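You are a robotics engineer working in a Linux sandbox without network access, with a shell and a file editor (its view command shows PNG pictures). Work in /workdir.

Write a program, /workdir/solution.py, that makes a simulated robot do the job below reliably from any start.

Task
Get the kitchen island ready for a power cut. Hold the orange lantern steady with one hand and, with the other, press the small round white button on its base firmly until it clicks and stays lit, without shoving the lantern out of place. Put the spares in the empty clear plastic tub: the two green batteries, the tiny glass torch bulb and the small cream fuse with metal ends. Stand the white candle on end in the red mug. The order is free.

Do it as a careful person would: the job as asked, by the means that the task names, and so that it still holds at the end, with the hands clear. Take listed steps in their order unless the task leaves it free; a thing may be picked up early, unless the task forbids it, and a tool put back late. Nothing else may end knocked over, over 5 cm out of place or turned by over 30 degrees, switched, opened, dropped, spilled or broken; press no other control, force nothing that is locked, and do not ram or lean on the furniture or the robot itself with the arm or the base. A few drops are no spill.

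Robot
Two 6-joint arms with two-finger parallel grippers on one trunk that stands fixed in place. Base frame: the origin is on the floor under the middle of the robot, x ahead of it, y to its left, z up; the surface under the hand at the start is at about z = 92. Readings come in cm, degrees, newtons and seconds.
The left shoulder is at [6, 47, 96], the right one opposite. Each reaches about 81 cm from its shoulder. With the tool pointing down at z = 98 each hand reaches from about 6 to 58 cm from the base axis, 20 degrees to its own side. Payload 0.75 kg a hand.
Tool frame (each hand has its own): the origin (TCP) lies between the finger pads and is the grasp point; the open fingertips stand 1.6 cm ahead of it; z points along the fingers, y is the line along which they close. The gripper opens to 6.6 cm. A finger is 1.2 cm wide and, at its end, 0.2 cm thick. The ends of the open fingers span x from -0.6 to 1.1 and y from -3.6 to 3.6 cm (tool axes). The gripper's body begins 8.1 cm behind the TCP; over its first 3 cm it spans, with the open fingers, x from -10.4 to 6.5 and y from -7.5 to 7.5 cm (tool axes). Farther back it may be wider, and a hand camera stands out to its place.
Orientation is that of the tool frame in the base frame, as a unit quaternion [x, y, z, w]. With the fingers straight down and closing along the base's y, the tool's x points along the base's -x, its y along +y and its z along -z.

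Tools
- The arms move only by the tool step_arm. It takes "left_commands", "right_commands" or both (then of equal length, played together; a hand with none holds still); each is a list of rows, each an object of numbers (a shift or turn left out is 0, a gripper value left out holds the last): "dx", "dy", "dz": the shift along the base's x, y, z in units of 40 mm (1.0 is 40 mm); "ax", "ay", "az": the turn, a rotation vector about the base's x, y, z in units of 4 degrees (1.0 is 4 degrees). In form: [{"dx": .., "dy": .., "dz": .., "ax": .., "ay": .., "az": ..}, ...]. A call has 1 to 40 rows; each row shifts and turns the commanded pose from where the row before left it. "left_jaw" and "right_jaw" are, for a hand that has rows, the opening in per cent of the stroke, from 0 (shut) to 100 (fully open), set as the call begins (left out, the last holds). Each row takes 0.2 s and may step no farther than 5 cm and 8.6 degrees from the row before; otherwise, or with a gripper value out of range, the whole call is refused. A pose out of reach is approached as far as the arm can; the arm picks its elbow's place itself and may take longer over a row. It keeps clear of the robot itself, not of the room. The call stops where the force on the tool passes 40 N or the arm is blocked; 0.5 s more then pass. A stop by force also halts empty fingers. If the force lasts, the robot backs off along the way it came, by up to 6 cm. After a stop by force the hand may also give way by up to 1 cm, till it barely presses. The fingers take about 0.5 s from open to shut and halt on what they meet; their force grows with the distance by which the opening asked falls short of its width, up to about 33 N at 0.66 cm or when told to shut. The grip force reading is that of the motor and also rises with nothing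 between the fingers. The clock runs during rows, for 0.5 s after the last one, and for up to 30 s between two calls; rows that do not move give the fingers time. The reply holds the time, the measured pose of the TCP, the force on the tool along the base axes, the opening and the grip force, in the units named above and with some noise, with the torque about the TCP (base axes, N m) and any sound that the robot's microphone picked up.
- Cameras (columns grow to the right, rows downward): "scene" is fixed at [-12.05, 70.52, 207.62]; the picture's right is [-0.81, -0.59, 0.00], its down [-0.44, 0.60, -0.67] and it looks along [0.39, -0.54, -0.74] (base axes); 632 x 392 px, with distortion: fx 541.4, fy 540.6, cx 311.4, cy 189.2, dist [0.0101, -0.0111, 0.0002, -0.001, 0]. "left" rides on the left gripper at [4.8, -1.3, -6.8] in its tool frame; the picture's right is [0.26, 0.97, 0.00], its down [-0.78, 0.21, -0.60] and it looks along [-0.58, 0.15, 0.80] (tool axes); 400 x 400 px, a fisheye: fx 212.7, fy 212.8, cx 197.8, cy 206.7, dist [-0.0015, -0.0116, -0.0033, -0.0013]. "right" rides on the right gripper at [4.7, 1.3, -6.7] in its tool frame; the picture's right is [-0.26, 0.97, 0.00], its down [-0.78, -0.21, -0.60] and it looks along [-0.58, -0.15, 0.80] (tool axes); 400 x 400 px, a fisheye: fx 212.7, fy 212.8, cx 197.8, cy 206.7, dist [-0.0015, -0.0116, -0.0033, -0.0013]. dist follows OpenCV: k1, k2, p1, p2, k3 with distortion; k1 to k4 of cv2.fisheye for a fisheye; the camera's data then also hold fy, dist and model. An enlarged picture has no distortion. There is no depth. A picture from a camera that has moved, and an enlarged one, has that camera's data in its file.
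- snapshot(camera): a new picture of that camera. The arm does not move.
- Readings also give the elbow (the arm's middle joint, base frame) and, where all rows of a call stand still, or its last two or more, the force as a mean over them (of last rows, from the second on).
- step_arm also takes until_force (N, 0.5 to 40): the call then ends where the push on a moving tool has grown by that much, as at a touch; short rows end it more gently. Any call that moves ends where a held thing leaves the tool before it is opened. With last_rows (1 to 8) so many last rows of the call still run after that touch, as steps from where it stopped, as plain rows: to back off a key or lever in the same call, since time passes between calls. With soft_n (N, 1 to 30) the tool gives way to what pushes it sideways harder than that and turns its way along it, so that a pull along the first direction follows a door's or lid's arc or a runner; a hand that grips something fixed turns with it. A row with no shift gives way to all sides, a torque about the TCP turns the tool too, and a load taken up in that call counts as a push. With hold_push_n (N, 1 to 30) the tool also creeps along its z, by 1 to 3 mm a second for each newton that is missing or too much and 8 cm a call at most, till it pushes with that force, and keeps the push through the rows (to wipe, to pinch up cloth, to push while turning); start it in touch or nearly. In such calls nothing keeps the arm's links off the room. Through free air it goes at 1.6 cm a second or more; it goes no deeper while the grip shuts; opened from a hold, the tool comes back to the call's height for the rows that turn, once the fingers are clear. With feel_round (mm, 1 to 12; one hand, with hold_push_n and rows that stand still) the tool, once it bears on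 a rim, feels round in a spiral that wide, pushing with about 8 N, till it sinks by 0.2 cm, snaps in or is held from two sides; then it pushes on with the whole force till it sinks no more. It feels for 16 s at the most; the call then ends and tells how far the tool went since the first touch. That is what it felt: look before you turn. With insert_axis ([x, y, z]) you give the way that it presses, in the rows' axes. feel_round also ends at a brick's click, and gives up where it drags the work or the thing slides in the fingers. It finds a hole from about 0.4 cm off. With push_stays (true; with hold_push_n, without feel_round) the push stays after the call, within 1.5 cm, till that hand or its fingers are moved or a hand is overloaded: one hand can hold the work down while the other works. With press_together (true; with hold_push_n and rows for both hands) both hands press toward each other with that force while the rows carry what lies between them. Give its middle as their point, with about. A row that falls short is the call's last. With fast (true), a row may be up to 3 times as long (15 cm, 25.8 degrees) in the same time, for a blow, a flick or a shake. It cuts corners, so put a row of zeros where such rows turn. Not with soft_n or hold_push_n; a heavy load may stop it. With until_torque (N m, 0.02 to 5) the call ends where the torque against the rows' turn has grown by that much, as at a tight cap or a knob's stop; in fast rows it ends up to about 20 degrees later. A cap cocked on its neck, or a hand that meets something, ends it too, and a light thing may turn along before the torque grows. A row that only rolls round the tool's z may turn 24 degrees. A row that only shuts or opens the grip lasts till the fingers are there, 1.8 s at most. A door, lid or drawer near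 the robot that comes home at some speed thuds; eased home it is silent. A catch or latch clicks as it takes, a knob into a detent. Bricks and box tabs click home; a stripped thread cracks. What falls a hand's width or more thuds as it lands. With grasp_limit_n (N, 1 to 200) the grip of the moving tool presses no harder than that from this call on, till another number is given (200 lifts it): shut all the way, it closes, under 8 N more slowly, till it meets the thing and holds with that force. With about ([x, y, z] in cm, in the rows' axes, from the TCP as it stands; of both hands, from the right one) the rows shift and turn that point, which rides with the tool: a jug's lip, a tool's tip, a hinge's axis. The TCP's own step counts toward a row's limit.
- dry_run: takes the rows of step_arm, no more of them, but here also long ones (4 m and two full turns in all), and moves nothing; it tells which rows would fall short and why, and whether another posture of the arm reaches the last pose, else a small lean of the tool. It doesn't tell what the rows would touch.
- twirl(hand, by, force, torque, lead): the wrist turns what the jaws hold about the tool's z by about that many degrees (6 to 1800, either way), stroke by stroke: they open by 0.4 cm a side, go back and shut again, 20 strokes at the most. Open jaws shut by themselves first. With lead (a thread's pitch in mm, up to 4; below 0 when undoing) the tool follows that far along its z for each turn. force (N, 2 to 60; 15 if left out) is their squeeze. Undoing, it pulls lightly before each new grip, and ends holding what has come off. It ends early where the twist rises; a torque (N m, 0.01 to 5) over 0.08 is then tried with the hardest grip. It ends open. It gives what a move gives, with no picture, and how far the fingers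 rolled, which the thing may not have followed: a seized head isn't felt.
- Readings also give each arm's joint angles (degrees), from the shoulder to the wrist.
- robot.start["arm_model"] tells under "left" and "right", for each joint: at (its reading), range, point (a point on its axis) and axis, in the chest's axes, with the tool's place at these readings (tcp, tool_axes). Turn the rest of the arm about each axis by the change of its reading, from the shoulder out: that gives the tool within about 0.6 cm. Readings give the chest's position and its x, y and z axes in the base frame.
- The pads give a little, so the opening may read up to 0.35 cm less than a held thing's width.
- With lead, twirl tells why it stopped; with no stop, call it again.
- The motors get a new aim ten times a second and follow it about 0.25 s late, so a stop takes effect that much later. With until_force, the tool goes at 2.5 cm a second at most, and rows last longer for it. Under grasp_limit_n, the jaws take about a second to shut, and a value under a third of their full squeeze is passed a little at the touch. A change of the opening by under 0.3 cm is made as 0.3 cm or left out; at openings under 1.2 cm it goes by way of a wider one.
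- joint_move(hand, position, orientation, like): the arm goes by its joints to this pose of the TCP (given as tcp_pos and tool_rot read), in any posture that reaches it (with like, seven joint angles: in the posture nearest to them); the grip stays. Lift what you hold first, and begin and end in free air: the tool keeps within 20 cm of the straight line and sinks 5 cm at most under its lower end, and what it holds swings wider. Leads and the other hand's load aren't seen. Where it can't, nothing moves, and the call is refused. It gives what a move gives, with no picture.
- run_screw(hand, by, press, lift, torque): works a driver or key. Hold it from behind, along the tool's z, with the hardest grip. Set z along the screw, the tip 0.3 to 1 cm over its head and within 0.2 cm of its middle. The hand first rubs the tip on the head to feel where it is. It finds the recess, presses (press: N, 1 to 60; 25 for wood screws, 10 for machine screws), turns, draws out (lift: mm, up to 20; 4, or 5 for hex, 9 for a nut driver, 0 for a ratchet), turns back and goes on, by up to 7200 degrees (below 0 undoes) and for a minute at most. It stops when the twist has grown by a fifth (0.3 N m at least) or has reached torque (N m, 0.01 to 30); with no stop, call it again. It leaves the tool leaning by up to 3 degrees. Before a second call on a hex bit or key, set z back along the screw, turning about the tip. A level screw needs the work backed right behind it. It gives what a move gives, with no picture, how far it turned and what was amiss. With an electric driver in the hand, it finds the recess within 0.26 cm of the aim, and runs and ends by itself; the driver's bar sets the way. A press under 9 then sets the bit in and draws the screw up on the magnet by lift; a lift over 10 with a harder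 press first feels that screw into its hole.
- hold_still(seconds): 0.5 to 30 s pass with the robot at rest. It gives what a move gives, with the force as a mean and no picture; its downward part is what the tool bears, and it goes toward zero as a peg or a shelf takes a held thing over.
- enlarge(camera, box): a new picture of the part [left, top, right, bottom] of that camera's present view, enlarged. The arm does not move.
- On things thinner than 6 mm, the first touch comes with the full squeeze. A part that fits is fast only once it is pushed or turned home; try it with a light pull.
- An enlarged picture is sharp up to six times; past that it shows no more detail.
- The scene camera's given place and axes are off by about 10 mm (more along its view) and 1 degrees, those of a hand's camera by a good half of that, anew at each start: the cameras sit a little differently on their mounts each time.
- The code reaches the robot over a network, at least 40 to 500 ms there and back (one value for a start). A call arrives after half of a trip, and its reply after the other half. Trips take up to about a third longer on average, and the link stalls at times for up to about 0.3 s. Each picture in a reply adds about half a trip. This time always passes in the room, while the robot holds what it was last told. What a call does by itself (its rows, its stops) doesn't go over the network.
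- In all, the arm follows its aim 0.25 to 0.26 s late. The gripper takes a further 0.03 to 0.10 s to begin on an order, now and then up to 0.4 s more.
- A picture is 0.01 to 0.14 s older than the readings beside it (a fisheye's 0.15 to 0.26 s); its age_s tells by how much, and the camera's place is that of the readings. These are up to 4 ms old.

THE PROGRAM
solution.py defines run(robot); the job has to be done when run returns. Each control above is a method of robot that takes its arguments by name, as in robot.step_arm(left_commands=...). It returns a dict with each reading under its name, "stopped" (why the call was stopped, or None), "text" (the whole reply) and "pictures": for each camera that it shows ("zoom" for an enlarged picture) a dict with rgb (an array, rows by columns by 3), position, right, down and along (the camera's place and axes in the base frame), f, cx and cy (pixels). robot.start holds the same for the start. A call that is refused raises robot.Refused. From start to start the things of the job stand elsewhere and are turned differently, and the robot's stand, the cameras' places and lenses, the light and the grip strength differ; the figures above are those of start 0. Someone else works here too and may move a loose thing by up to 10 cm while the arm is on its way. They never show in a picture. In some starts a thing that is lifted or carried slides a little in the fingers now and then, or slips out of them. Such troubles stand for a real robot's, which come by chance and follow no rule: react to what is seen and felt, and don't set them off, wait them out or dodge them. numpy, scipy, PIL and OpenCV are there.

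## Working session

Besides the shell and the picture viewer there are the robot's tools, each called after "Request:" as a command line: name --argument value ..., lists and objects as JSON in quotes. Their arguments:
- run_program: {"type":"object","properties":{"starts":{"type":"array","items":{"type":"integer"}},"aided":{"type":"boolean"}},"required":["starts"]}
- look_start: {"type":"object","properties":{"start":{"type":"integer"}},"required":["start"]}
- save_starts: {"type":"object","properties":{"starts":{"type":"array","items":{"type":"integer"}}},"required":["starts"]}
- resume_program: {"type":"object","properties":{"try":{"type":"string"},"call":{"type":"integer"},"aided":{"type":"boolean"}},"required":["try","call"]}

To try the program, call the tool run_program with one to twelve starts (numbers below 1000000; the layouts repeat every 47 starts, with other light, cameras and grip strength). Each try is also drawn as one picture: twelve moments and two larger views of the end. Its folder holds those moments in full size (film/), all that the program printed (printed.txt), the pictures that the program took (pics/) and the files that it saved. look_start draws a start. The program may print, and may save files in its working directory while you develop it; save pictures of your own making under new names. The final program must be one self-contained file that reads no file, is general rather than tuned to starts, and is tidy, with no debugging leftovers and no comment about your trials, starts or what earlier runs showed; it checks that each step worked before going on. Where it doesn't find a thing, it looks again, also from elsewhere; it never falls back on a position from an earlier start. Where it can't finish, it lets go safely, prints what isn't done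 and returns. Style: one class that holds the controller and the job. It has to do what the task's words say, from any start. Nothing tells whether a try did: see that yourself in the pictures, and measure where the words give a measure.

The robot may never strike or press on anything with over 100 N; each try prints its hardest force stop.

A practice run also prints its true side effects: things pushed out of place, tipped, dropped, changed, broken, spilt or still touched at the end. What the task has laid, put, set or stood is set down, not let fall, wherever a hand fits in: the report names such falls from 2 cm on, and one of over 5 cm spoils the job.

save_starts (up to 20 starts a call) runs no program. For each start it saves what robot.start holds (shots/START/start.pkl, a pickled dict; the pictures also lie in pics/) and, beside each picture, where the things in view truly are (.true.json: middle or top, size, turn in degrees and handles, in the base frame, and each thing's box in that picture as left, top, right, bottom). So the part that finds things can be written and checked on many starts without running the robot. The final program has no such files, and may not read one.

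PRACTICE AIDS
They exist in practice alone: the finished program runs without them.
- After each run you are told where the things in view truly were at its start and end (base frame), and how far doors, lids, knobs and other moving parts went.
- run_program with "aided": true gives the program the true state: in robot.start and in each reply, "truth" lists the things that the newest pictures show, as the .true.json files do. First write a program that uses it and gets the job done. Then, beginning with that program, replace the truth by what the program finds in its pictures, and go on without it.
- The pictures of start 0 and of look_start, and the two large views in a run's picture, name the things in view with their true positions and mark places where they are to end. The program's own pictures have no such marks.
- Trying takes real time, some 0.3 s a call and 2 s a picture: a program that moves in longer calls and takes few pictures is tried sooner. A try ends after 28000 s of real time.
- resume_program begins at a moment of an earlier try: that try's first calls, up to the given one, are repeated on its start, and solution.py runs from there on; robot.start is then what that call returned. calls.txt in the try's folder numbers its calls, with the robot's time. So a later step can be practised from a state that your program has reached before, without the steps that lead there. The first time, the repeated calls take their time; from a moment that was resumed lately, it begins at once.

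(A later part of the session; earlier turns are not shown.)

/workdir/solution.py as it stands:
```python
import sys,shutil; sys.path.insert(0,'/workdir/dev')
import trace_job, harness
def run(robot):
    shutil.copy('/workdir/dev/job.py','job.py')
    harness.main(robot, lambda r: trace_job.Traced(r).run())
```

Request:
run_program --starts '[320,321,322,323,324,325,326,327,328,329,330,331]' --aided true

```text
start 320: the program ran to its end; ended at 647 s after 346 calls; force stops 0; side effects: none; picture: runs/041_start320/film.png
truly, at the start (base frame, cm): wind-up lantern middle [53.4, -26.7, 105.4], turned 3.0 degrees; lantern switch middle [53.8, -33.0, 96.5], slid to -0.0 (shut 0.0, open 0.4); torch battery middle [52.5, 25.7, 95.0], turned 27.0 degrees; food tub middle [55.5, 12.0, 95.5], turned 97.0 degrees; torch battery middle [45.1, 16.6, 95.0], turned 135.0 degrees; torch bulb middle [37.9, 7.8, 92.6], turned -120.0 degrees; cartridge fuse middle [42.2, 4.4, 92.7], turned 11.0 degrees; household candle middle [43.7, -24.9, 93.0], turned 4.0 degrees; red mug middle [42.3, -45.2, 96.5], turned 146.0 degrees; sugar cane stick middle [64.2, 43.0, 93.4], turned -176.0 degrees
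truly, at the end (base frame, cm): wind-up lantern middle [53.5, -26.6, 105.4], turned 3.0 degrees; lantern switch middle [53.8, -33.0, 96.5], slid to -0.0 (shut 0.0, open 0.4); torch battery middle [54.4, 15.2, 95.4], turned -1.0 degrees; food tub middle [55.7, 12.6, 95.5], turned 95.0 degrees; torch battery middle [54.6, 10.7, 95.4], turned 113.0 degrees; household candle middle [43.5, -47.8, 100.0], turned -29.0 degrees; red mug middle [42.4, -45.2, 96.5], turned 146.0 degrees
truly, parts that move: lantern switch slides from 0 (shut) to 4 (open) mm: -0 at the start, -0 to 4 on the way, -0 at the end; island bowl cupboard left drawer slides from 0 (shut) to 300 (open) mm: 0 at the start, 0 to 0 on the way, 0 at the end; island bowl cupboard right drawer slides from 0 (shut) to 300 (open) mm: 0 at the start, 0 to 0 on the way, 0 at the end; lantern crank turns from 0 (shut) to 360 (open) degrees: 0 at the start, 0 to 0.1 on the way, 0 at the end; island gadget cupboard left drawer slides from 0 (shut) to 300 (open) mm: 0 at the start, 0 to 0 on the way, 0 at the end; citrus press lever turns from 0 (shut) to 80 (open) degrees: -0 at the start, -0 to -0 on the way, -0 at the end

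start 321: the program ran to its end; ended at 411 s after 243 calls; force stops 0; side effects: none; picture: runs/041_start321/film.png
truly, at the start (base frame, cm): wind-up lantern middle [52.2, -5.3, 105.4], turned -8.0 degrees; lantern switch middle [51.3, -11.6, 96.5], slid to -0.0 (shut 0.0, open 0.4); torch battery middle [43.7, 35.2, 95.0], turned 158.0 degrees; food tub middle [56.8, 18.1, 95.5], turned -104.0 degrees; torch battery middle [51.4, 30.0, 95.0], turned 103.0 degrees; torch bulb middle [44.0, 4.7, 92.6], turned 165.0 degrees; cartridge fuse middle [45.8, 20.7, 92.7], turned 23.0 degrees; household candle middle [47.9, -22.8, 93.0], turned -85.0 degrees; red mug middle [45.4, -33.7, 96.5], turned -47.0 degrees; sugar cane stick middle [64.2, 53.0, 93.4], turned -176.0 degrees; juice glass middle [67.0, 35.0, 96.8], turned 90.0 degrees; sugar cane stick middle [67.8, 53.0, 93.4], turned -4.0 degrees
truly, at the end (base frame, cm): wind-up lantern middle [52.2, -5.0, 105.4], turned -7.0 degrees; lantern switch middle [51.4, -11.3, 96.5], slid to -0.0 (shut 0.0, open 0.4); torch battery middle [54.8, 19.3, 95.4], turned 73.0 degrees; food tub middle [56.8, 18.1, 95.5], turned -104.0 degrees; torch battery middle [59.5, 18.7, 95.4], turned 79.0 degrees; household candle middle [44.2, -32.3, 100.6], turned -147.0 degrees; red mug middle [45.4, -33.7, 96.5], turned -47.0 degrees
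truly, parts that move: lantern switch slides from 0 (shut) to 4 (open) mm: -0 at the start, -0 to 4 on the way, -0 at the end; lantern crank turns from 0 (shut) to 360 (open) degrees: 0 at the start, 0 to 0.1 on the way, 0.1 at the end; island gadget cupboard right drawer slides from 0 (shut) to 300 (open) mm: 0 at the start, 0 to 0 on the way, 0 at the end; island gadget cupboard left drawer slides from 0 (shut) to 300 (open) mm: 0 at the start, 0 to 0 on the way, 0 at the end; island bowl cupboard right drawer slides from 0 (shut) to 300 (open) mm: 0 at the start, 0 to 0 on the way, 0 at the end

start 322: the program ran to its end; ended at 661 s after 365 calls; force stops 2, the hardest at 40 N; side effects: none; picture: runs/041_start322/film.png
truly, at the start (base frame, cm): wind-up lantern middle [67.8, -11.2, 105.4], turned -89.0 degrees; torch battery middle [51.6, 18.8, 95.0], turned 17.0 degrees; food tub middle [65.5, 15.1, 95.5], turned -11.0 degrees; torch battery middle [63.8, 29.2, 95.0], turned -140.0 degrees; torch bulb middle [52.5, 8.1, 92.6], turned -136.0 degrees; cartridge fuse middle [47.9, 29.4, 92.7], turned 166.0 degrees; household candle middle [48.9, -7.7, 93.0], turned 173.0 degrees; red mug middle [49.4, -33.9, 96.5], turned -155.0 degrees
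truly, at the end (base frame, cm): wind-up lantern middle [67.9, -11.1, 105.4], turned -89.0 degrees; lantern switch middle [61.6, -11.1, 96.5], slid to -0.0 (shut 0.0, open 0.4); torch battery middle [63.5, 16.6, 95.4], turned 2.0 degrees; food tub middle [65.5, 15.3, 95.5], turned -12.0 degrees; torch battery middle [67.8, 15.0, 95.4], turned -120.0 degrees; cartridge fuse middle [65.8, 11.9, 93.1], turned -125.0 degrees; household candle middle [51.2, -34.0, 100.6], turned -151.0 degrees; red mug middle [49.4, -33.9, 96.5], turned -155.0 degrees
truly, parts that move: lantern switch slides from 0 (shut) to 4 (open) mm: -0 at the start, -0 to 4 on the way, -0 at the end; island bowl cupboard right drawer slides from 0 (shut) to 300 (open) mm: 0 at the start, 0 to 0 on the way, 0 at the end; lantern crank turns from 0 (shut) to 360 (open) degrees: 0 at the start, -0.1 to 0 on the way, -0.1 at the end; island gadget cupboard left drawer slides from 0 (shut) to 300 (open) mm: 0 at the start, 0 to 0 on the way, 0 at the end; citrus press lever turns from 0 (shut) to 80 (open) degrees: -0 at the start, -0 to -0 on the way, -0 at the end

start 323: the program ran to its end; ended at 649 s after 308 calls; force stops 0; side effects: none; picture: runs/041_start323/film.png
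truly, at the start (base frame, cm): wind-up lantern middle [53.6, -20.3, 105.4], turned -83.0 degrees; lantern switch middle [47.3, -21.0, 96.5], slid to -0.0 (shut 0.0, open 0.4); torch battery middle [42.4, 29.9, 95.0], turned 142.0 degrees; food tub middle [53.9, 2.7, 95.5], turned -8.0 degrees; torch battery middle [57.6, 13.8, 95.0], turned -174.0 degrees; torch bulb middle [42.8, 6.5, 92.6], turned 138.0 degrees; cartridge fuse middle [41.7, 13.7, 92.7], turned 50.0 degrees; household candle middle [43.4, -22.3, 93.0], turned 173.0 degrees; red mug middle [49.9, -39.7, 96.5], turned 10.0 degrees; sugar cane stick middle [64.2, 43.0, 93.4], turned -175.0 degrees
truly, at the end (base frame, cm): wind-up lantern middle [53.6, -20.2, 105.4], turned -85.0 degrees; lantern switch middle [47.2, -20.7, 96.5], slid to -0.0 (shut 0.0, open 0.4); torch battery middle [52.9, 4.5, 95.4], turned 73.0 degrees; food tub middle [53.8, 3.1, 95.5], turned -9.0 degrees; torch battery middle [54.5, 1.1, 95.4], turned 179.0 degrees; torch bulb middle [56.1, 2.6, 93.0], turned 147.0 degrees; cartridge fuse middle [54.3, 6.9, 93.1], turned -107.0 degrees; household candle middle [48.6, -39.1, 100.6], turned -148.0 degrees; red mug middle [49.9, -39.7, 96.5], turned 10.0 degrees
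truly, parts that move: lantern switch slides from 0 (shut) to 4 (open) mm: -0 at the start, -0 to 4 on the way, -0 at the end; island bowl cupboard left drawer slides from 0 (shut) to 300 (open) mm: 0 at the start, 0 to 0 on the way, 0 at the end; cane mill crank turns from 0 (shut) to 360 (open) degrees: -0 at the start, -0 to -0 on the way, -0 at the end; island bowl cupboard right drawer slides from 0 (shut) to 300 (open) mm: 0 at the start, 0 to 0 on the way, 0 at the end; lantern crank turns from 0 (shut) to 360 (open) degrees: 0 at the start, 0 to 0.1 on the way, 0.1 at the end; island gadget cupboard left drawer slides from 0 (shut) to 300 (open) mm: 0 at the start, 0 to 0 on the way, 0 at the end

start 324: the program ran to its end; ended at 585 s after 333 calls; force stops 0; side effects: none; picture: runs/041_start324/film.png
truly, at the start (base frame, cm): wind-up lantern middle [49.3, -4.5, 105.4], turned 155.0 degrees; lantern switch middle [52.0, 1.3, 96.5], slid to -0.0 (shut 0.0, open 0.4); torch battery middle [32.3, 24.8, 95.0], turned 59.0 degrees; food tub middle [51.0, 20.0, 95.5], turned -82.0 degrees; torch battery middle [40.9, 41.7, 95.0], turned 67.0 degrees; torch bulb middle [44.5, 7.1, 92.6], turned 61.0 degrees; cartridge fuse middle [40.0, 26.1, 92.7], turned -82.0 degrees; household candle middle [35.8, -2.0, 93.0], turned 178.0 degrees; red mug middle [41.9, -29.9, 96.5], turned 161.0 degrees; lantern crank middle [41.2, -0.8, 95.5], turned to 0.0 degrees (shut 0.0, open 360.0); island gadget cupboard right drawer middle [46.8, -51.7, 76.8], slid to 0.0 (shut 0.0, open 30.0); coconut piece middle [63.7, 19.3, 93.1], turned 96.0 degrees; coconut piece middle [63.7, 24.7, 93.1], turned 105.0 degrees; fried plantain piece middle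 [67.6, -38.4, 93.9], turned 90.0 degrees
truly, at the end (base frame, cm): wind-up lantern middle [49.0, -5.2, 105.4], turned 153.0 degrees; lantern switch middle [51.9, 0.5, 96.5], slid to -0.0 (shut 0.0, open 0.4); torch battery middle [51.8, 21.9, 95.4], turned 136.0 degrees; food tub middle [51.0, 20.0, 95.5], turned -82.0 degrees; torch battery middle [48.4, 19.7, 95.4], turned -33.0 degrees; torch bulb middle [53.8, 20.0, 93.0], turned 123.0 degrees; cartridge fuse middle [51.9, 17.0, 93.1], turned -86.0 degrees; household candle middle [44.1, -30.5, 100.6], turned -77.0 degrees; red mug middle [41.9, -29.9, 96.5], turned 160.0 degrees; juice glass middle [62.0, 40.0, 96.8], turned 90.0 degrees
truly, parts that move: lantern switch slides from 0 (shut) to 4 (open) mm: -0 at the start, -0 to 4 on the way, -0 at the end; lantern crank turns from 0 (shut) to 360 (open) degrees: 0 at the start, -0.1 to 0 on the way, -0 at the end; island gadget cupboard right drawer slides from 0 (shut) to 300 (open) mm: 0 at the start, 0 to 0 on the way, 0 at the end; island gadget cupboard left drawer slides from 0 (shut) to 300 (open) mm: 0 at the start, 0 to 0 on the way, 0 at the end; island bowl cupboard right drawer slides from 0 (shut) to 300 (open) mm: 0 at the start, 0 to 0 on the way, 0 at the end

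start 325: the program ran to its end; ended at 560 s after 300 calls; force stops 0; side effects: none; picture: runs/041_start325/film.png
truly, at the start (base frame, cm): wind-up lantern middle [49.5, -0.6, 105.4], turned 163.0 degrees; lantern switch middle [51.4, 5.5, 96.5], slid to -0.0 (shut 0.0, open 0.4); torch battery middle [33.6, 40.2, 95.0], turned 76.0 degrees; food tub middle [48.6, 19.0, 95.5], turned -176.0 degrees; torch battery middle [47.3, 42.1, 95.0], turned 154.0 degrees; torch bulb middle [32.8, 18.7, 92.6], turned 62.0 degrees; cartridge fuse middle [38.0, 33.5, 92.7], turned -140.0 degrees; household candle middle [33.1, -16.2, 93.0], turned -162.0 degrees; red mug middle [52.3, -35.0, 96.5], turned -62.0 degrees; lantern crank middle [41.0, 2.0, 95.5], turned to 0.0 degrees (shut 0.0, open 360.0); island gadget cupboard right drawer middle [46.8, -51.7, 76.8], slid to 0.0 (shut 0.0, open 30.0); fried plantain piece middle [67.6, -38.4, 93.9], turned 90.0 degrees; coconut piece middle [63.7, 19.3, 93.1], turned 96.0 degrees; coconut piece middle [63.7, 24.7, 93.1], turned 105.0 degrees
truly, at the end (base frame, cm): wind-up lantern middle [49.6, -0.7, 105.4], turned 159.0 degrees; lantern switch middle [51.8, 5.3, 96.5], slid to -0.0 (shut 0.0, open 0.4); torch battery middle [47.3, 21.8, 95.4], turned 64.0 degrees; food tub middle [48.4, 19.3, 95.5], turned -174.0 degrees; torch battery middle [45.7, 18.1, 95.4], turned 145.0 degrees; torch bulb middle [48.7, 17.9, 93.0], turned 78.0 degrees; cartridge fuse middle [51.0, 18.7, 93.1], turned -3.0 degrees; household candle middle [51.6, -32.8, 100.6], turned -129.0 degrees; red mug middle [52.3, -35.0, 96.5], turned -62.0 degrees; juice glass middle [62.0, 40.0, 96.8], turned 90.0 degrees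; sugar cane stick middle [59.2, 58.0, 93.4], turned -176.0 degrees
truly, parts that move: lantern switch slides from 0 (shut) to 4 (open) mm: -0 at the start, -0 to 4 on the way, -0 at the end; lantern crank turns from 0 (shut) to 360 (open) degrees: 0 at the start, -0.1 to 0 on the way, -0.1 at the end; island gadget cupboard right drawer slides from 0 (shut) to 300 (open) mm: 0 at the start, 0 to 0 on the way, 0 at the end; island gadget cupboard left drawer slides from 0 (shut) to 300 (open) mm: 0 at the start, 0 to 0 on the way, 0 at the end; island bowl cupboard right drawer slides from 0 (shut) to 300 (open) mm: 0 at the start, 0 to 0 on the way, 0 at the end; kitchen scale tare button slides from 0 (shut) to 2 (open) mm: -0 at the start, -0 to -0 on the way, -0 at the end; citrus press lever turns from 0 (shut) to 80 (open) degrees: -0 at the start, -0 to -0 on the way, -0 at the end

start 326: the program ran to its end; ended at 405 s after 250 calls; force stops 0; side effects: none; picture: runs/041_start326/film.png
truly, at the start (base frame, cm): wind-up lantern middle [41.3, -17.6, 105.4], turned -83.0 degrees; lantern switch middle [35.0, -18.4, 96.5], slid to -0.0 (shut 0.0, open 0.4); torch battery middle [36.9, 27.5, 95.0], turned -77.0 degrees; food tub middle [47.7, 8.5, 95.5], turned -180.0 degrees; torch battery middle [37.4, 21.7, 95.0], turned -44.0 degrees; torch bulb middle [48.8, -5.4, 92.6], turned 111.0 degrees; cartridge fuse middle [36.7, 5.5, 92.7], turned -139.0 degrees; household candle middle [36.4, -34.1, 93.0], turned -7.0 degrees; red mug middle [51.5, -44.9, 96.5], turned 63.0 degrees; lantern crank middle [42.4, -26.4, 95.5], turned to 0.0 degrees (shut 0.0, open 360.0); sugar cane stick middle [59.2, 48.0, 93.4], turned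 -176.0 degrees; sugar cane stick middle [62.8, 48.0, 93.4], turned -4.0 degrees; juice glass middle [62.0, 30.0, 96.8], turned 90.0 degrees; sugar cane stick middle [66.8, 48.0, 93.4], turned -4.0 degrees
truly, at the end (base frame, cm): wind-up lantern middle [41.6, -17.6, 105.4], turned -84.0 degrees; lantern switch middle [35.3, -18.2, 96.5], slid to -0.0 (shut 0.0, open 0.4); torch battery middle [46.4, 10.1, 95.4], turned -163.0 degrees; food tub middle [48.0, 8.6, 95.5], turned -178.0 degrees; torch battery middle [51.0, 9.6, 95.4], turned -42.0 degrees; torch bulb middle [49.8, 6.6, 92.9], turned -138.0 degrees; household candle middle [50.8, -46.5, 100.6], turned -30.0 degrees; red mug middle [51.5, -44.9, 96.5], turned 63.0 degrees; lantern crank middle [42.5, -26.4, 95.5], turned to 0.0 degrees (shut 0.0, open 360.0); sugar cane stick middle [59.2, 48.0, 93.4], turned -176.0 degrees
truly, parts that move: lantern switch slides from 0 (shut) to 4 (open) mm: -0 at the start, -0 to 4 on the way, -0 at the end; lantern crank turns from 0 (shut) to 360 (open) degrees: 0 at the start, 0 to 0.1 on the way, 0 at the end; island gadget cupboard left drawer slides from 0 (shut) to 300 (open) mm: 0 at the start, 0 to 0 on the way, 0 at the end; island bowl cupboard right drawer slides from 0 (shut) to 300 (open) mm: 0 at the start, 0 to 0 on the way, 0 at the end; kitchen scale tare button slides from 0 (shut) to 2 (open) mm: -0 at the start, -0 to -0 on the way, -0 at the end

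start 327: the program ran to its end; ended at 467 s after 254 calls; force stops 0; side effects: none; picture: runs/041_start327/film.png
truly, at the start (base frame, cm): wind-up lantern middle [48.2, -16.9, 105.4], turned -8.0 degrees; lantern switch middle [47.3, -23.2, 96.5], slid to -0.0 (shut 0.0, open 0.4); torch battery middle [36.5, 29.5, 95.0], turned -56.0 degrees; food tub middle [49.2, 15.8, 95.5], turned -62.0 degrees; torch battery middle [46.2, 35.3, 95.0], turned -11.0 degrees; torch bulb middle [38.7, -9.8, 92.6], turned 37.0 degrees; cartridge fuse middle [36.2, 23.4, 92.7], turned 36.0 degrees; household candle middle [36.8, -24.1, 93.0], turned 172.0 degrees; red mug middle [50.9, -40.7, 96.5], turned 165.0 degrees; sugar cane stick middle [59.2, 48.0, 93.4], turned -176.0 degrees; sugar cane stick middle [62.8, 48.0, 93.4], turned -4.0 degrees; juice glass middle [62.0, 30.0, 96.8], turned 90.0 degrees; juice glass middle [62.0, -28.0, 96.8], turned 90.0 degrees; sugar cane stick middle [66.8, 48.0, 93.4], turned -4.0 degrees; fried plantain piece middle [67.6, -48.4, 93.9], turned 90.0 degrees; fried plantain piece middle [67.6, -43.6, 93.9], turned 90.0 degrees
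truly, at the end (base frame, cm): wind-up lantern middle [48.1, -16.9, 105.4], turned -8.0 degrees; lantern switch middle [47.2, -23.1, 96.5], slid to -0.0 (shut 0.0, open 0.4); torch battery middle [52.5, 17.7, 95.4], turned -44.0 degrees; food tub middle [49.5, 15.9, 95.5], turned -63.0 degrees; torch battery middle [47.8, 17.9, 95.4], turned -73.0 degrees; torch bulb middle [53.8, 14.4, 93.0], turned 66.0 degrees; cartridge fuse middle [49.4, 13.3, 93.1], turned -73.0 degrees; household candle middle [53.0, -41.0, 100.6], turned -28.0 degrees; red mug middle [50.9, -40.7, 96.5], turned 165.0 degrees; sugar cane stick middle [59.2, 48.0, 93.4], turned -176.0 degrees
truly, parts that move: lantern switch slides from 0 (shut) to 4 (open) mm: -0 at the start, -0 to 4 on the way, -0 at the end; lantern crank turns from 0 (shut) to 360 (open) degrees: 0 at the start, 0 to 0.1 on the way, 0.1 at the end; island gadget cupboard right drawer slides from 0 (shut) to 300 (open) mm: 0 at the start, 0 to 0 on the way, 0 at the end; island bowl cupboard left drawer slides from 0 (shut) to 300 (open) mm: 0 at the start, 0 to 0 on the way, 0 at the end; cane mill crank turns from 0 (shut) to 360 (open) degrees: -0 at the start, -0 to -0 on the way, -0 at the end; island bowl cupboard right drawer slides from 0 (shut) to 300 (open) mm: 0 at the start, 0 to 0 on the way, 0 at the end; island gadget cupboard left drawer slides from 0 (shut) to 300 (open) mm: 0 at the start, 0 to 0 on the way, 0 at the end; kitchen scale tare button slides from 0 (shut) to 2 (open) mm: -0 at the start, -0 to -0 on the way, -0 at the end

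start 328: the program ran to its end; ended at 1246 s after 702 calls; force stops 6, the hardest at 40 N; side effects: juice glass1 tipped; cartridge fuse on the floor; torch bulb on the floor; battery on the floor; food tub was pushed out of place; lantern crank was changed; picture: runs/041_start328/film.png
truly, at the start (base frame, cm): wind-up lantern middle [52.3, -8.0, 105.4], turned 43.0 degrees; lantern switch middle [56.6, -12.7, 96.5], slid to -0.0 (shut 0.0, open 0.4); torch battery middle [44.2, 38.2, 95.0], turned -8.0 degrees; food tub middle [52.3, 9.5, 95.5], turned 2.0 degrees; torch battery middle [53.7, 39.9, 95.0], turned 18.0 degrees; torch bulb middle [50.9, 22.2, 92.6], turned -52.0 degrees; cartridge fuse middle [39.8, 8.3, 92.7], turned -8.0 degrees; household candle middle [40.3, -27.1, 93.0], turned -179.0 degrees; red mug middle [56.3, -34.4, 96.5], turned 163.0 degrees; sugar cane stick middle [64.2, 53.0, 93.4], turned -176.0 degrees; juice glass middle [67.0, 35.0, 96.8], turned 90.0 degrees; sugar cane stick middle [67.8, 53.0, 93.4], turned -4.0 degrees
truly, at the end (base frame, cm): wind-up lantern middle [52.3, -8.2, 105.4], turned 42.0 degrees; lantern switch middle [56.5, -12.9, 96.5], slid to -0.0 (shut 0.0, open 0.4); food tub middle [23.2, -22.8, 3.5], turned 1.0 degrees; torch battery middle [19.9, 1.2, 6.3], turned 135.0 degrees; cartridge fuse middle [21.5, 10.3, 0.7], turned -62.0 degrees; household candle middle [58.2, -35.3, 100.6], turned -133.0 degrees; red mug middle [56.3, -34.4, 96.5], turned 163.0 degrees
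truly, parts that move: lantern switch slides from 0 (shut) to 4 (open) mm: -0 at the start, -0 to 4 on the way, -0 at the end; lantern crank turns from 0 (shut) to 360 (open) degrees: 0 at the start, -39.5 to 0.6 on the way, -26.4 at the end; island gadget cupboard right drawer slides from 0 (shut) to 300 (open) mm: 0 at the start, 0 to 0 on the way, 0 at the end; island gadget cupboard left drawer slides from 0 (shut) to 300 (open) mm: 0 at the start, 0 to 0 on the way, 0 at the end; island bowl cupboard right drawer slides from 0 (shut) to 300 (open) mm: 0 at the start, 0 to 0 on the way, 0 at the end; kitchen scale tare button slides from 0 (shut) to 2 (open) mm: -0 at the start, -0 to -0 on the way, -0 at the end; citrus press lever turns from 0 (shut) to 80 (open) degrees: -0 at the start, -0 to -0 on the way, -0 at the end

start 329: the program ran to its end; ended at 550 s after 303 calls; force stops 0; side effects: none; picture: runs/041_start329/film.png
truly, at the start (base frame, cm): wind-up lantern middle [50.4, -5.7, 105.4], turned 166.0 degrees; lantern switch middle [52.0, 0.5, 96.5], slid to -0.0 (shut 0.0, open 0.4); torch battery middle [40.3, 36.5, 95.0], turned -170.0 degrees; food tub middle [48.6, 16.7, 95.5], turned -78.0 degrees; torch battery middle [50.4, 39.7, 95.0], turned 106.0 degrees; torch bulb middle [44.0, 27.0, 92.6], turned -65.0 degrees; cartridge fuse middle [33.8, 26.2, 92.7], turned 15.0 degrees; household candle middle [34.2, -14.4, 93.0], turned -152.0 degrees; red mug middle [41.3, -32.7, 96.5], turned -53.0 degrees; lantern crank middle [41.8, -3.5, 95.5], turned to 0.0 degrees (shut 0.0, open 360.0); island gadget cupboard right drawer middle [46.8, -51.7, 76.8], slid to 0.0 (shut 0.0, open 30.0); coconut piece middle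 [63.7, 19.3, 93.1], turned 96.0 degrees; juice glass middle [63.0, 5.0, 96.8], turned 90.0 degrees; fried plantain piece middle [67.6, -38.4, 93.9], turned 90.0 degrees; coconut piece middle [63.7, 24.7, 93.1], turned 105.0 degrees
truly, at the end (base frame, cm): wind-up lantern middle [50.1, -5.7, 105.4], turned 165.0 degrees; lantern switch middle [51.8, 0.4, 96.5], slid to -0.0 (shut 0.0, open 0.4); torch battery middle [51.5, 16.9, 95.4], turned 158.0 degrees; food tub middle [49.3, 16.7, 95.5], turned -77.0 degrees; torch battery middle [47.7, 17.1, 95.4], turned 82.0 degrees; torch bulb middle [53.8, 13.8, 93.0], turned -107.0 degrees; cartridge fuse middle [47.6, 13.2, 93.1], turned 84.0 degrees; household candle middle [40.9, -31.6, 100.6], turned -142.0 degrees; red mug middle [41.3, -32.7, 96.5], turned -53.0 degrees
truly, parts that move: lantern switch slides from 0 (shut) to 4 (open) mm: -0 at the start, -0 to 4 on the way, -0 at the end; lantern crank turns from 0 (shut) to 360 (open) degrees: 0 at the start, -0.1 to 0 on the way, -0.1 at the end; island gadget cupboard right drawer slides from 0 (shut) to 300 (open) mm: 0 at the start, 0 to 0 on the way, 0 at the end; island gadget cupboard left drawer slides from 0 (shut) to 300 (open) mm: 0 at the start, 0 to 0 on the way, 0 at the end; island bowl cupboard right drawer slides from 0 (shut) to 300 (open) mm: 0 at the start, 0 to 0 on the way, 0 at the end; citrus press lever turns from 0 (shut) to 80 (open) degrees: -0 at the start, -0 to -0 on the way, -0 at the end

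start 330: the program ran to its end; ended at 480 s after 262 calls; force stops 0; side effects: none; picture: runs/041_start330/film.png
truly, at the start (base frame, cm): wind-up lantern middle [55.0, -3.0, 105.4], turned -120.0 degrees; torch battery middle [46.6, 47.3, 95.0], turned -43.0 degrees; food tub middle [54.3, 19.5, 95.5], turned 102.0 degrees; torch battery middle [54.9, 49.6, 95.0], turned 149.0 degrees; cartridge fuse middle [42.0, 35.3, 92.7], turned 51.0 degrees; household candle middle [42.4, -0.4, 93.0], turned -170.0 degrees; red mug middle [54.1, -24.4, 96.5], turned -20.0 degrees; island gadget cupboard right drawer middle [51.8, -46.6, 76.8], slid to 0.0 (shut 0.0, open 30.0)
truly, at the end (base frame, cm): wind-up lantern middle [55.2, -3.1, 105.4], turned -121.0 degrees; lantern switch middle [49.8, 0.2, 96.5], slid to -0.0 (shut 0.0, open 0.4); torch battery middle [56.4, 17.2, 95.4], turned -75.0 degrees; food tub middle [54.6, 19.3, 95.5], turned 103.0 degrees; torch battery middle [53.6, 20.7, 95.4], turned 149.0 degrees; torch bulb middle [58.6, 21.0, 92.9], turned 14.0 degrees; cartridge fuse middle [56.1, 22.3, 93.1], turned 32.0 degrees; household candle middle [52.8, -23.8, 100.6], turned -108.0 degrees; red mug middle [54.1, -24.4, 96.5], turned -20.0 degrees
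truly, parts that move: island gadget cupboard right drawer slides from 0 (shut) to 300 (open) mm: 0 at the start, 0 to 0 on the way, 0 at the end; lantern switch slides from 0 (shut) to 4 (open) mm: -0 at the start, -0 to 4 on the way, -0 at the end; island bowl cupboard right drawer slides from 0 (shut) to 300 (open) mm: 0 at the start, 0 to 0 on the way, 0 at the end; lantern crank turns from 0 (shut) to 360 (open) degrees: 0 at the start, 0 to 0 on the way, 0 at the end; island gadget cupboard left drawer slides from 0 (shut) to 300 (open) mm: 0 at the start, 0 to 0 on the way, 0 at the end

start 331: the program ran to its end; ended at 1503 s after 751 calls; force stops 0; side effects: lantern is still touched; picture: runs/041_start331/film.png
truly, at the start (base frame, cm): wind-up lantern middle [48.9, -12.1, 105.4], turned 57.0 degrees; lantern switch middle [54.2, -15.5, 96.5], slid to -0.0 (shut 0.0, open 0.4); torch battery middle [37.4, 9.3, 95.0], turned 55.0 degrees; food tub middle [51.9, 11.5, 95.5], turned -15.0 degrees; torch battery middle [46.3, 26.6, 95.0], turned 151.0 degrees; torch bulb middle [32.5, 3.8, 92.6], turned 120.0 degrees; cartridge fuse middle [35.8, 25.5, 92.7], turned 93.0 degrees; household candle middle [36.0, -22.0, 93.0], turned 180.0 degrees; red mug middle [43.0, -38.3, 96.5], turned -28.0 degrees; sugar cane stick middle [59.2, 48.0, 93.4], turned -176.0 degrees; sugar cane stick middle [62.8, 48.0, 93.4], turned -4.0 degrees; juice glass middle [62.0, 30.0, 96.8], turned 90.0 degrees; juice glass middle [62.0, -28.0, 96.8], turned 90.0 degrees; sugar cane stick middle [66.8, 48.0, 93.4], turned -4.0 degrees; fried plantain piece middle [67.6, -48.4, 93.9], turned 90.0 degrees; fried plantain piece middle [67.6, -43.6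, 93.9], turned 90.0 degrees
truly, at the end (base frame, cm): wind-up lantern middle [49.1, -12.9, 105.4], turned 166.0 degrees; torch battery middle [50.8, 12.7, 95.4], turned 70.0 degrees; food tub middle [52.1, 11.4, 95.5], turned -15.0 degrees; torch battery middle [41.9, 35.8, 93.7], turned 76.0 degrees; household candle middle [41.9, -38.3, 100.6], turned -142.0 degrees; red mug middle [43.0, -38.3, 96.5], turned -28.0 degrees; lantern crank middle [40.4, -10.7, 95.5], turned to -0.0 degrees (shut 0.0, open 360.0); juice glass middle [63.0, -5.0, 96.8], turned 90.0 degrees; juice glass middle [62.0, -28.0, 96.8], turned 90.0 degrees; coconut piece middle [63.7, 9.3, 93.1], turned 96.0 degrees; coconut piece middle [68.3, 9.3, 93.1], turned 78.0 degrees; prep dish middle [66.0, 12.0, 93.2], turned 90.0 degrees; coconut piece middle [63.7, 14.7, 93.1], turned 105.0 degrees; sugar cane stick middle [59.2, 48.0, 93.4], turned -176.0 degrees; coconut piece middle [68.3, 14.7, 93.1], turned 87.0 degrees
truly, parts that move: lantern switch slides from 0 (shut) to 4 (open) mm: -0 at the start, -0 to 4 on the way, -0 at the end; island gadget cupboard right drawer slides from 0 (shut) to 300 (open) mm: 0 at the start, 0 to 0 on the way, 0 at the end; cane mill crank turns from 0 (shut) to 360 (open) degrees: -0 at the start, -0 to -0 on the way, -0 at the end; lantern crank turns from 0 (shut) to 360 (open) degrees: 0 at the start, -0.1 to 0 on the way, -0 at the end; island gadget cupboard left drawer slides from 0 (shut) to 300 (open) mm: 0 at the start, 0 to 0 on the way, 0 at the end; island bowl cupboard right drawer slides from 0 (shut) to 300 (open) mm: 0 at the start, 0 to 0 on the way, 0 at the end; citrus press lever turns from 0 (shut) to 80 (open) degrees: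 -0 at the start, -0 to -0 on the way, -0 at the end
aborted
```

```bash
cd /workdir; cp dev/final_v1.py solution.py; for n in 320 321 322 323 324 325 326 327 329 330; do echo "== $n"; grep -E "SETBACK|STOPPED|Traceback|candle shift|done" runs/041_start$n/log.txt | cut -c1-150; done; echo; grep -nE "SETBACK|STOPPED|SOUND|Traceback" runs/041_start328/log.txt | cut -c1-170 | head -40
```

```text
== 320
  61    122s SETBACK the bulb does not show where it was
 171    321s SETBACK the right arm has no clear way
 173    327s SETBACK the right arm has no clear way
      candle shift [1.3 1.3 0.  0. ]
 182    346s SETBACK the mug does not show where it was
      candle shift [4.8 1.1 0.  0. ]
The job is done.
== 321
      candle shift [-1.7  0.   0.   0. ]
The job is done.
== 322
      candle shift [-4.  0.  0.  0.]
   STOPPED 212 stopped in row 9 (right hand): the force on the tool passed its limit at 40 N (the readings are from after the stop); the commanded pos
 212    395s SETBACK the right arm was stopped: stopped in row 9 (right hand): the force on the tool passed its limit at 40 N (the readings are from a
 242    449s SETBACK the button does not show
   STOPPED 272 stopped in row 9 (right hand): the force on the tool passed its limit at 40 N (the readings are from after the stop); the commanded pos
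 272    518s SETBACK the right arm was stopped: stopped in row 9 (right hand): the force on the tool passed its limit at 40 N (the readings are from a
The job is done.
== 323
 116    239s SETBACK the battery does not show where it was
 159    317s SETBACK the candle does not show where it was
 171    353s SETBACK the candle does not show where it was
      candle shift [-3.4  0.1  0.   0. ]
The job is done.
== 324
 160    288s SETBACK the candle does not show where it was
 181    331s SETBACK the candle does not show where it was
      candle shift [0. 0. 0. 0.]
The job is done.
== 325
  35     79s SETBACK the fuse does not show where it was
      candle shift [-0.9  0.   0.   0. ]
The job is done.
== 326
      candle shift [-2.4  0.2  0.   0. ]
The job is done.
== 327
      candle shift [-1.9  0.2  0.   0. ]
 167    325s SETBACK the mug does not show where it was
      candle shift [0.6 0.2 0.  0. ]
The job is done.
== 329
 156    286s SETBACK the candle does not show where it was
      candle shift [-4.2  0.2  0.   0. ]
The job is done.
== 330
      candle shift [0.2 0.1 0.  0. ]
The job is done.

20:  36     74s SETBACK the fuse does not show where it was
36:  63    122s SETBACK the fuse does not come to rest at the right height
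205:   STOPPED 286 stopped in row 2 (right hand): the force on the tool passed its limit at 40 N (the readings are from after the stop); the commanded pose is now the mea
206:   SOUND 286 heard thud
207: 286    526s SETBACK the right arm was stopped: stopped in row 2 (right hand): the force on the tool passed its limit at 40 N (the readings are from after the stop); 
209:   SOUND 287 heard thud
212: 290    530s SETBACK the lantern has slipped out of the right hand
214: 293    537s SETBACK the right arm cannot move straight there
216:   STOPPED 295 stopped in row 10 (right hand): the arm was blocked (hand on something outside); the commanded pose is now the measured one
217: 295    542s SETBACK the right arm was stopped: stopped in row 10 (right hand): the arm was blocked (hand on something outside); the commanded pose is now the measure
219:   STOPPED 297 stopped in row 4 (right hand): the force on the tool passed its limit at 40 N (the readings are from after the stop); the commanded pose is now the mea
220: 297    546s SETBACK the right arm was stopped: stopped in row 4 (right hand): the force on the tool passed its limit at 40 N (the readings are from after the stop); 
297:   STOPPED 409 stopped in row 39 (left hand): the force on the tool passed its limit at 40 N (the readings are from after the stop); the commanded pose is now the mea
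298: 409    761s SETBACK the left arm was stopped: stopped in row 39 (left hand): the force on the tool passed its limit at 40 N (the readings are from after the stop); t
319:   STOPPED 435 stopped in row 37 (left hand): the force on the tool passed its limit at 40 N (the readings are from after the stop); the commanded pose is now the mea
320: 435    808s SETBACK the left arm was stopped: stopped in row 37 (left hand): the force on the tool passed its limit at 40 N (the readings are from after the stop); t
341:   STOPPED 461 stopped in row 39 (left hand): the force on the tool passed its limit at 40 N (the readings are from after the stop); the commanded pose is now the mea
342: 461    857s SETBACK the left arm was stopped: stopped in row 39 (left hand): the force on the tool passed its limit at 40 N (the readings are from after the stop); t
344:   SOUND 462 heard thud, thud, thud
379:   SOUND 508 heard thud
381:   STOPPED 514 stopped in row 3 (left hand): the force on the tool passed its limit at 40 N (the readings are from after the stop); the commanded pose is now the meas
382: 514    943s SETBACK the left arm was stopped: stopped in row 3 (left hand): the force on the tool passed its limit at 40 N (the readings are from after the stop); th
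384: 519    950s SETBACK something is in the left hand's way
391:   SOUND 528 heard thud
443:   SOUND 606 heard click
```

View /workdir/runs/041_start328/film.png

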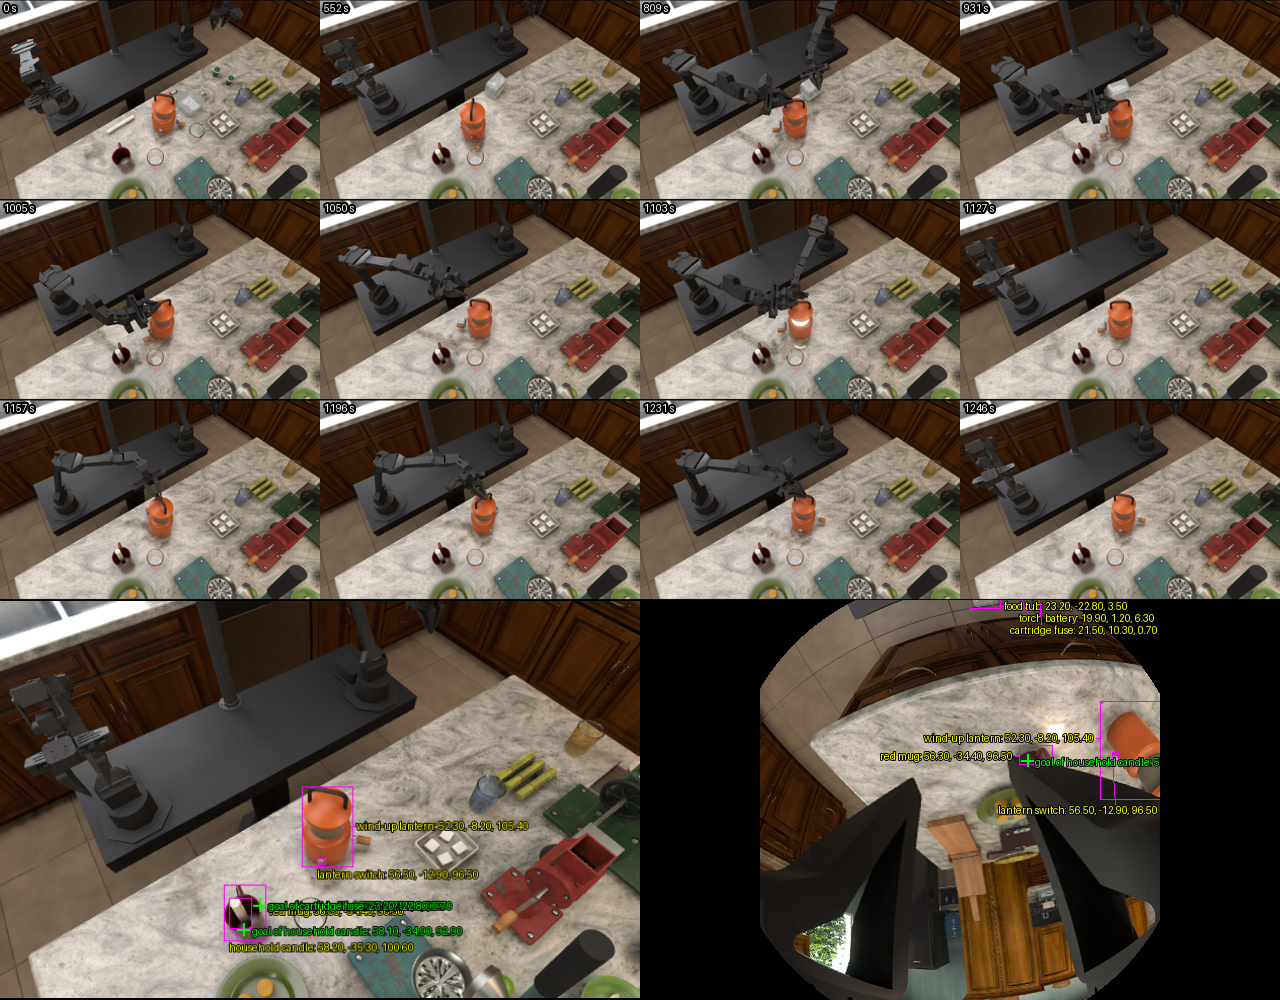

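```bash
cd /workdir; sed -n '165,225p' runs/041_start328/log.txt | cut -c1-230; echo ...; sed -n '425,470p' runs/041_start328/log.txt | cut -c1-200; ls runs/041_start321/film
```

```text
 221    354s  plan_stroke right 15/29 lift 0 cost 1.0 y_z -0.89
 221    354s  stroke lantern * *
 221    354s   take_handle right lantern *
 222    386s    jaw right 3.8 -> 3.82 F 0.0 tip [ 26.72 -47.16  27.19] z [ 0.34  0.01 -0.94] q [ -1. -34.  93.   1. 102.  -1.]
 225    392s    detect lantern ('lantern(52.6,-8.8,0.0,42)', 0.62, 'err(0.3,-0.8,-1) z13.4 t0')
 225    392s    see_lantern lantern(52.6,-8.8,0.0,42) 0.62 err(0.3,-0.8,-1) z13.4 t0
 230    399s    jaw right 0 -> 0.97 F 32.9 tip [53.91 -8.42 25.36] z [ 0.94  0.02 -0.33] q [ 54.  24.  59. -61.  59.  -2.]
 231    399s   take_handle seen lantern(52.5,-8.5,-0.3,44) 0.42 [([52.3, -8.0, 105.4], 43.0, 0), -0.0]
 234    402s   bear [0. 0. 6.] moved [-0.05  0.07  0.16] F [ -8.09 -11.43 -14.47] [([52.3, -7.9, 105.6], 43.0, 0), -0.0]
 237    418s   before set down [([51.2, -8.9, 105.4], 128.0, 0), -0.0] 0.97
 239    420s   bear [0. 0. 0.] moved [ 0.03 -0.01 -0.02] F [-5.67  0.79  1.67] [([51.2, -8.9, 105.4], 128.0, 0), -0.0]
 239    420s   release right 3.8
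 240    422s    jaw right 3.8 -> 3.74 F 0.0 tip [51.73 -8.49 25.51] z [-0.01  0.95 -0.32] q [  22.   29.   51.   67.   74. -143.]
 243    425s   let_go_of_handle [([51.2, -8.9, 105.4], 128.0, 0), -0.0]
 246    431s  detect lantern ('lantern(51.5,-9.7,0.0,128)', 0.54, 'err(0.3,-0.8,-0) z13.4 t0')
 246    431s  see_lantern lantern(51.5,-9.7,0.0,128) 0.54 err(0.3,-0.8,-0) z13.4 t0
 246    431s  plan_stroke right 15/15 lift 0 cost 0.6 y_z 0.89
 246    431s  stroke lantern * *
 246    431s   take_handle right lantern *
 249    437s    detect lantern ('lantern(51.5,-9.8,0.0,127)', 0.54, 'err(0.3,-0.9,-1) z13.4 t0')
 249    437s    see_lantern lantern(51.5,-9.8,0.0,128) 0.54 err(0.3,-0.9,-0) z13.4 t0
 253    442s    jaw right 0 -> 0.97 F 32.9 tip [52.08 -8.59 25.28] z [ 0.93 -0.06 -0.36] q [ 57.  24.  57. -62.  67. 143.]
 254    442s   take_handle seen lantern(51.5,-9.6,-0.5,126) 0.49 [([51.2, -8.9, 105.4], 128.0, 0), -0.0]
 257    445s   bear [0. 0. 6.] moved [-0.01  0.02  0.03] F [ -2.57  -4.18 -11.88] [([51.2, -8.9, 105.4], 128.0, 0), -0.0]
 260    461s   before set down [([50.7, -10.7, 105.4], -155.0, 0), -0.0] 0.97
 262    463s   bear [0. 0. 0.] moved [ 0.08 -0.03 -0.02] F [-12.57  -3.95  -0.09] [([50.8, -10.7, 105.4], -155.0, 0), -0.0]
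 262    463s   release right 3.8
 263    465s    jaw right 3.8 -> 3.78 F 0.0 tip [ 50.47 -10.82  25.45] z [ 0.09  0.93 -0.36] q [21. 20. 64. 64. 68. -0.]
 266    469s   let_go_of_handle [([50.8, -10.7, 105.4], -155.0, 0), -0.0]
 269    473s  detect lantern ('lantern(51.0,-11.5,0.0,-156)', 0.56, 'err(0.2,-0.8,-1) z13.4 t0')
 269    473s  see_lantern lantern(51.0,-11.6,0.0,-156) 0.56 err(0.2,-0.9,-1) z13.4 t0
 269    473s  plan_stroke left 1/3 lift 0 cost 20.1 y_z -0.99
 269    473s  plan_stroke right 3/3 lift 0 cost 1.4 y_z 0.00
 269    473s  stroke lantern * *
 269    473s   take_handle right lantern *
 272    481s    detect lantern ('lantern(51.1,-11.6,0.0,-156)', 0.57, 'err(0.3,-0.9,-1) z13.4 t0')
 272    481s    see_lantern lantern(51.1,-11.6,0.0,-157) 0.56 err(0.3,-0.9,-2) z13.4 t0
 277    487s    jaw right 0 -> 0.9 F 33.1 tip [ 50.93 -11.33  24.66] z [ 0.86  0.43 -0.28] q [  45.    3.   93.  -57.   21. -119.]
 278    487s   take_handle seen lantern(51.3,-11.2,-0.9,-154) 0.47 [([50.8, -10.7, 105.4], -155.0, 0)]
 281    490s   bear [0. 0. 6.] moved [ 0.03 -0.04 -0.24] F [ 1.87  3.56 -9.53] [([50.8, -10.7, 105.4], -154.0, 0)]
   STOPPED 286 stopped in row 2 (right hand): the force on the tool passed its limit at 40 N (the readings are from after the stop); the commanded pose is now the measured one
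   SOUND 286 heard thud
 286    526s SETBACK the right arm was stopped: stopped in row 2 (right hand): the force on the tool passed its limit at 40 N (the readings are from after the stop); the commanded pose is now the measured one
 286    526s recover
   SOUND 287 heard thud
 288    529s  jaw right 3.8 -> 3.85 F 0.7 tip [ 50.83 -10.38  24.56] z [ 0.76  0.6  -0.26] q [ 40.   2.  94.  -7.   9. 140.]
 290    530s  bear [0. 0. 0.] moved [-0.23  0.28 -0.02] F [2.35 1.66 2.1 ] [([40.6, -7.2, 106.5], -15.0, 27)]
 290    530s SETBACK the lantern has slipped out of the right hand
 290    530s recover
 293    537s SETBACK the right arm cannot move straight there
 293    537s recover
   STOPPED 295 stopped in row 10 (right hand): the arm was blocked (hand on something outside); the commanded pose is now the measured one
 295    542s SETBACK the right arm was stopped: stopped in row 10 (right hand): the arm was blocked (hand on something outside); the commanded pose is now the measured one
 295    542s recover
   STOPPED 297 stopped in row 4 (right hand): the force on the tool passed its limit at 40 N (the readings are from after the stop); the commanded pose is now the measured one
 297    546s SETBACK the right arm was stopped: stopped in row 4 (right hand): the force on the tool passed its limit at 40 N (the readings are from after the stop); the commanded pose is now the measured one
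 297    546s recover
 300    552s  detect lantern ('lantern(53.5,-15.8,0.0,140)', 0.5, 'err(0.3,-1.0,180) z13.4 t0')
 300    552s light_lantern
 302    552s  detect lantern ('lantern(53.5,-15.7,0.0,139)', 0.55, 'err(0.3,-0.9,179) z13.4 t0')
 302    552s  see_lantern lantern(53.5,-15.7,0.0,139) 0.55 err(0.3,-0.9,179) z13.4 t0
...
 573   1044s   bear [0. 0. 0.] moved [-0.06 -0.07 -0.03] F [ 3.33 -0.97  4.71] [([53.5, -11.1, 105.5], -138.0, 0), -0.0]
 573   1044s   release right 3.8
 574   1046s    jaw right 3.8 -> 3.74 F 0.1 tip [ 53.75 -12.11  25.31] z [ 0.71  0.6  -0.36] q [ 34.   6.  84.  15.  22. 162.]
 578   1050s   let_go_of_handle [([53.6, -11.2, 105.4], -139.0, 0), -0.0]
 581   1056s  detect lantern ('lantern(53.8,-12.0,0.0,-126)', 0.51, 'err(0.2,-0.8,13) z13.4 t0')
 581   1056s  see_lantern lantern(53.8,-12.0,0.0,-127) 0.52 err(0.2,-0.8,12) z13.4 t0
 581   1056s  plan_press left 2.3 push [0.18 0.38 0.91] q [-62.  30.  87.  88.  27.  26.] hold z [-0.93 -0.   -0.36] q [ 28.   8.  81.  46.  34. 130.]
 582   1061s  jaw left 0 -> 0.0 F 0.0 tip [27.38 47.65 26.85] z [ 0.34 -0.01 -0.94] q [  4. -33.  93.  -2. 100.   4.]
 582   1061s  take_handle right lantern *
 585   1066s   detect lantern ('lantern(53.8,-12.0,0.0,-139)', 0.51, 'err(0.2,-0.8,0) z13.4 t0')
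 585   1066s   see_lantern lantern(53.8,-12.0,0.0,-127) 0.52 err(0.2,-0.8,12) z13.4 t0
 589   1072s   jaw right 0 -> 0.97 F 33.2 tip [ 53.86 -12.69  25.36] z [ 0.53  0.77 -0.36] q [ 26.   9.  81.  51.  36. 124.]
 590   1072s  take_handle seen lantern(54.0,-12.4,-0.2,-125) 0.38 [([53.9, -11.2, 105.5], -125.0, 1), -0.0]
 595   1084s  bear [ -0.  -0. -12.] moved [-0.02  0.02 -0.06] F [ 0.24  0.07 19.68] [([53.8, -11.1, 105.5], -124.0, 1), -0.0]
 600   1087s  find_button [-0.   -0.15 -0.08] [([53.8, -11.1, 105.5], -124.0, 1), -0.0]
 603   1091s    push [-0.03 -0.34 -0.08] F [ -6. -17.   2.] heard None 
 604   1093s    push [ 0.02 -0.08  0.03] F [ -6. -17.   2.] heard None 
 605   1094s    push [ 0.12  0.07 -0.  ] F [ -7. -19.   2.] heard None 
   SOUND 606 heard click
 607   1096s    push [ 0.21  0.18 -0.06] F [ -6. -20.   2.] heard click [([53.9, -11.1, 105.5], -124.0, 0), 0.2]
 609   1098s    push [ 0.25  0.34 -0.01] F [ -6. -21.   2.] heard None [([53.9, -11.1, 105.5], -124.0, 0), 0.34]
 611   1099s    push [ 0.26  0.46 -0.09] F [ -8. -22.   2.] heard None [([53.9, -11.1, 105.5], -124.0, 0), 0.4]
 613   1101s    push [ 0.36  0.59 -0.15] F [ -8. -26.   2.] heard None [([54.0, -11.2, 105.4], -125.0, 0), 0.4]
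 615   1103s    push [ 0.55  0.53 -0.18] F [ -5. -13.   2.] heard None [([54.0, -11.2, 105.4], -125.0, 0), 0.36]
 618   1106s  before set down [([54.0, -11.2, 105.4], -125.0, 0), -0.0] 0.97
 620   1108s  bear [0. 0. 0.] moved [-0.04  0.01  0.02] F [-7.36 -3.74 -8.6 ] [([54.0, -11.2, 105.4], -125.0, 0), -0.0]
 620   1108s  release right 3.8
 621   1110s   jaw right 3.8 -> 3.74 F 0.1 tip [ 53.88 -12.61  25.03] z [ 0.51  0.78 -0.37] q [ 26.   9.  80.  52.  38. 124.]
 624   1113s  let_go_of_handle [([54.0, -11.2, 105.4], -125.0, 0), -0.0]
 624   1113s recover
 628   1127s restore_lantern
 630   1127s  detect lantern ('lantern(54.3,-12.1,0.0,-115)', 0.53, 'err(0.3,-0.9,10) z13.4 t0')
 630   1127s  see_lantern lantern(54.3,-12.1,0.0,-114) 0.52 err(0.3,-0.9,11) z13.4 t0
 630   1127s  plan_stroke right 12/34 lift 0 cost 0.6 y_z 0.20
 630   1127s  stroke lantern * *
 630   1127s   take_handle right lantern *
 633   1132s    detect lantern ('lantern(54.4,-12.2,0.0,-116)', 0.55, 'err(0.4,-1.0,9) z13.4 t0')
 633   1132s    see_lantern lantern(54.3,-12.2,0.0,-115) 0.55 err(0.3,-1.0,10) z13.4 t0
 637   1137s    jaw right 0 -> 0.97 F 34.0 tip [ 54.47 -12.14  25.19] z [ 0.34  0.87 -0.36] q [ 21.  17.  69.  59.  53. -54.]
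 638   1137s   take_handle seen lantern(54.8,-12.1,-0.2,-115) 0.26 [([54.2, -11.2, 105.4], -115.0, 0), -0.0]
 641   1141s   bear [0. 0. 6.] moved [0.   0.06 0.04] F [ 7.92  4.57 -7.12] [([54.2, -11.1, 105.4], -115.0, 0), -0.0]
 644   1155s   before set down [([53.3, -10.4, 105.4], 173.0, 0), -0.0] 0.97
 646   1157s   bear [0. 0. 0.] moved [ 0.    0.05 -0.02] F [-5.62 -9.95  2.22] [([53.3, -10.4, 105.4], 173.0, 0), -0.0]
 646   1157s   release right 3.8
 647   1159s    jaw right 3.8 -> 3.74 F 0.0 tip [ 53.47 -10.78  25.14] z [ 0.93 -0.05 -0.36] q [ 54.  21.  62. -61.  62.  83.]
 651   1163s   let_go_of_handle [([53.3, -10.4, 105.4], 173.0, 0), -0.0]
00_0s.png
01_41s.png
02_73s.png
03_112s.png
04_157s.png
05_206s.png
06_244s.png
07_332s.png
08_377s.png
09_387s.png
10_394s.png
11_411s.png
```

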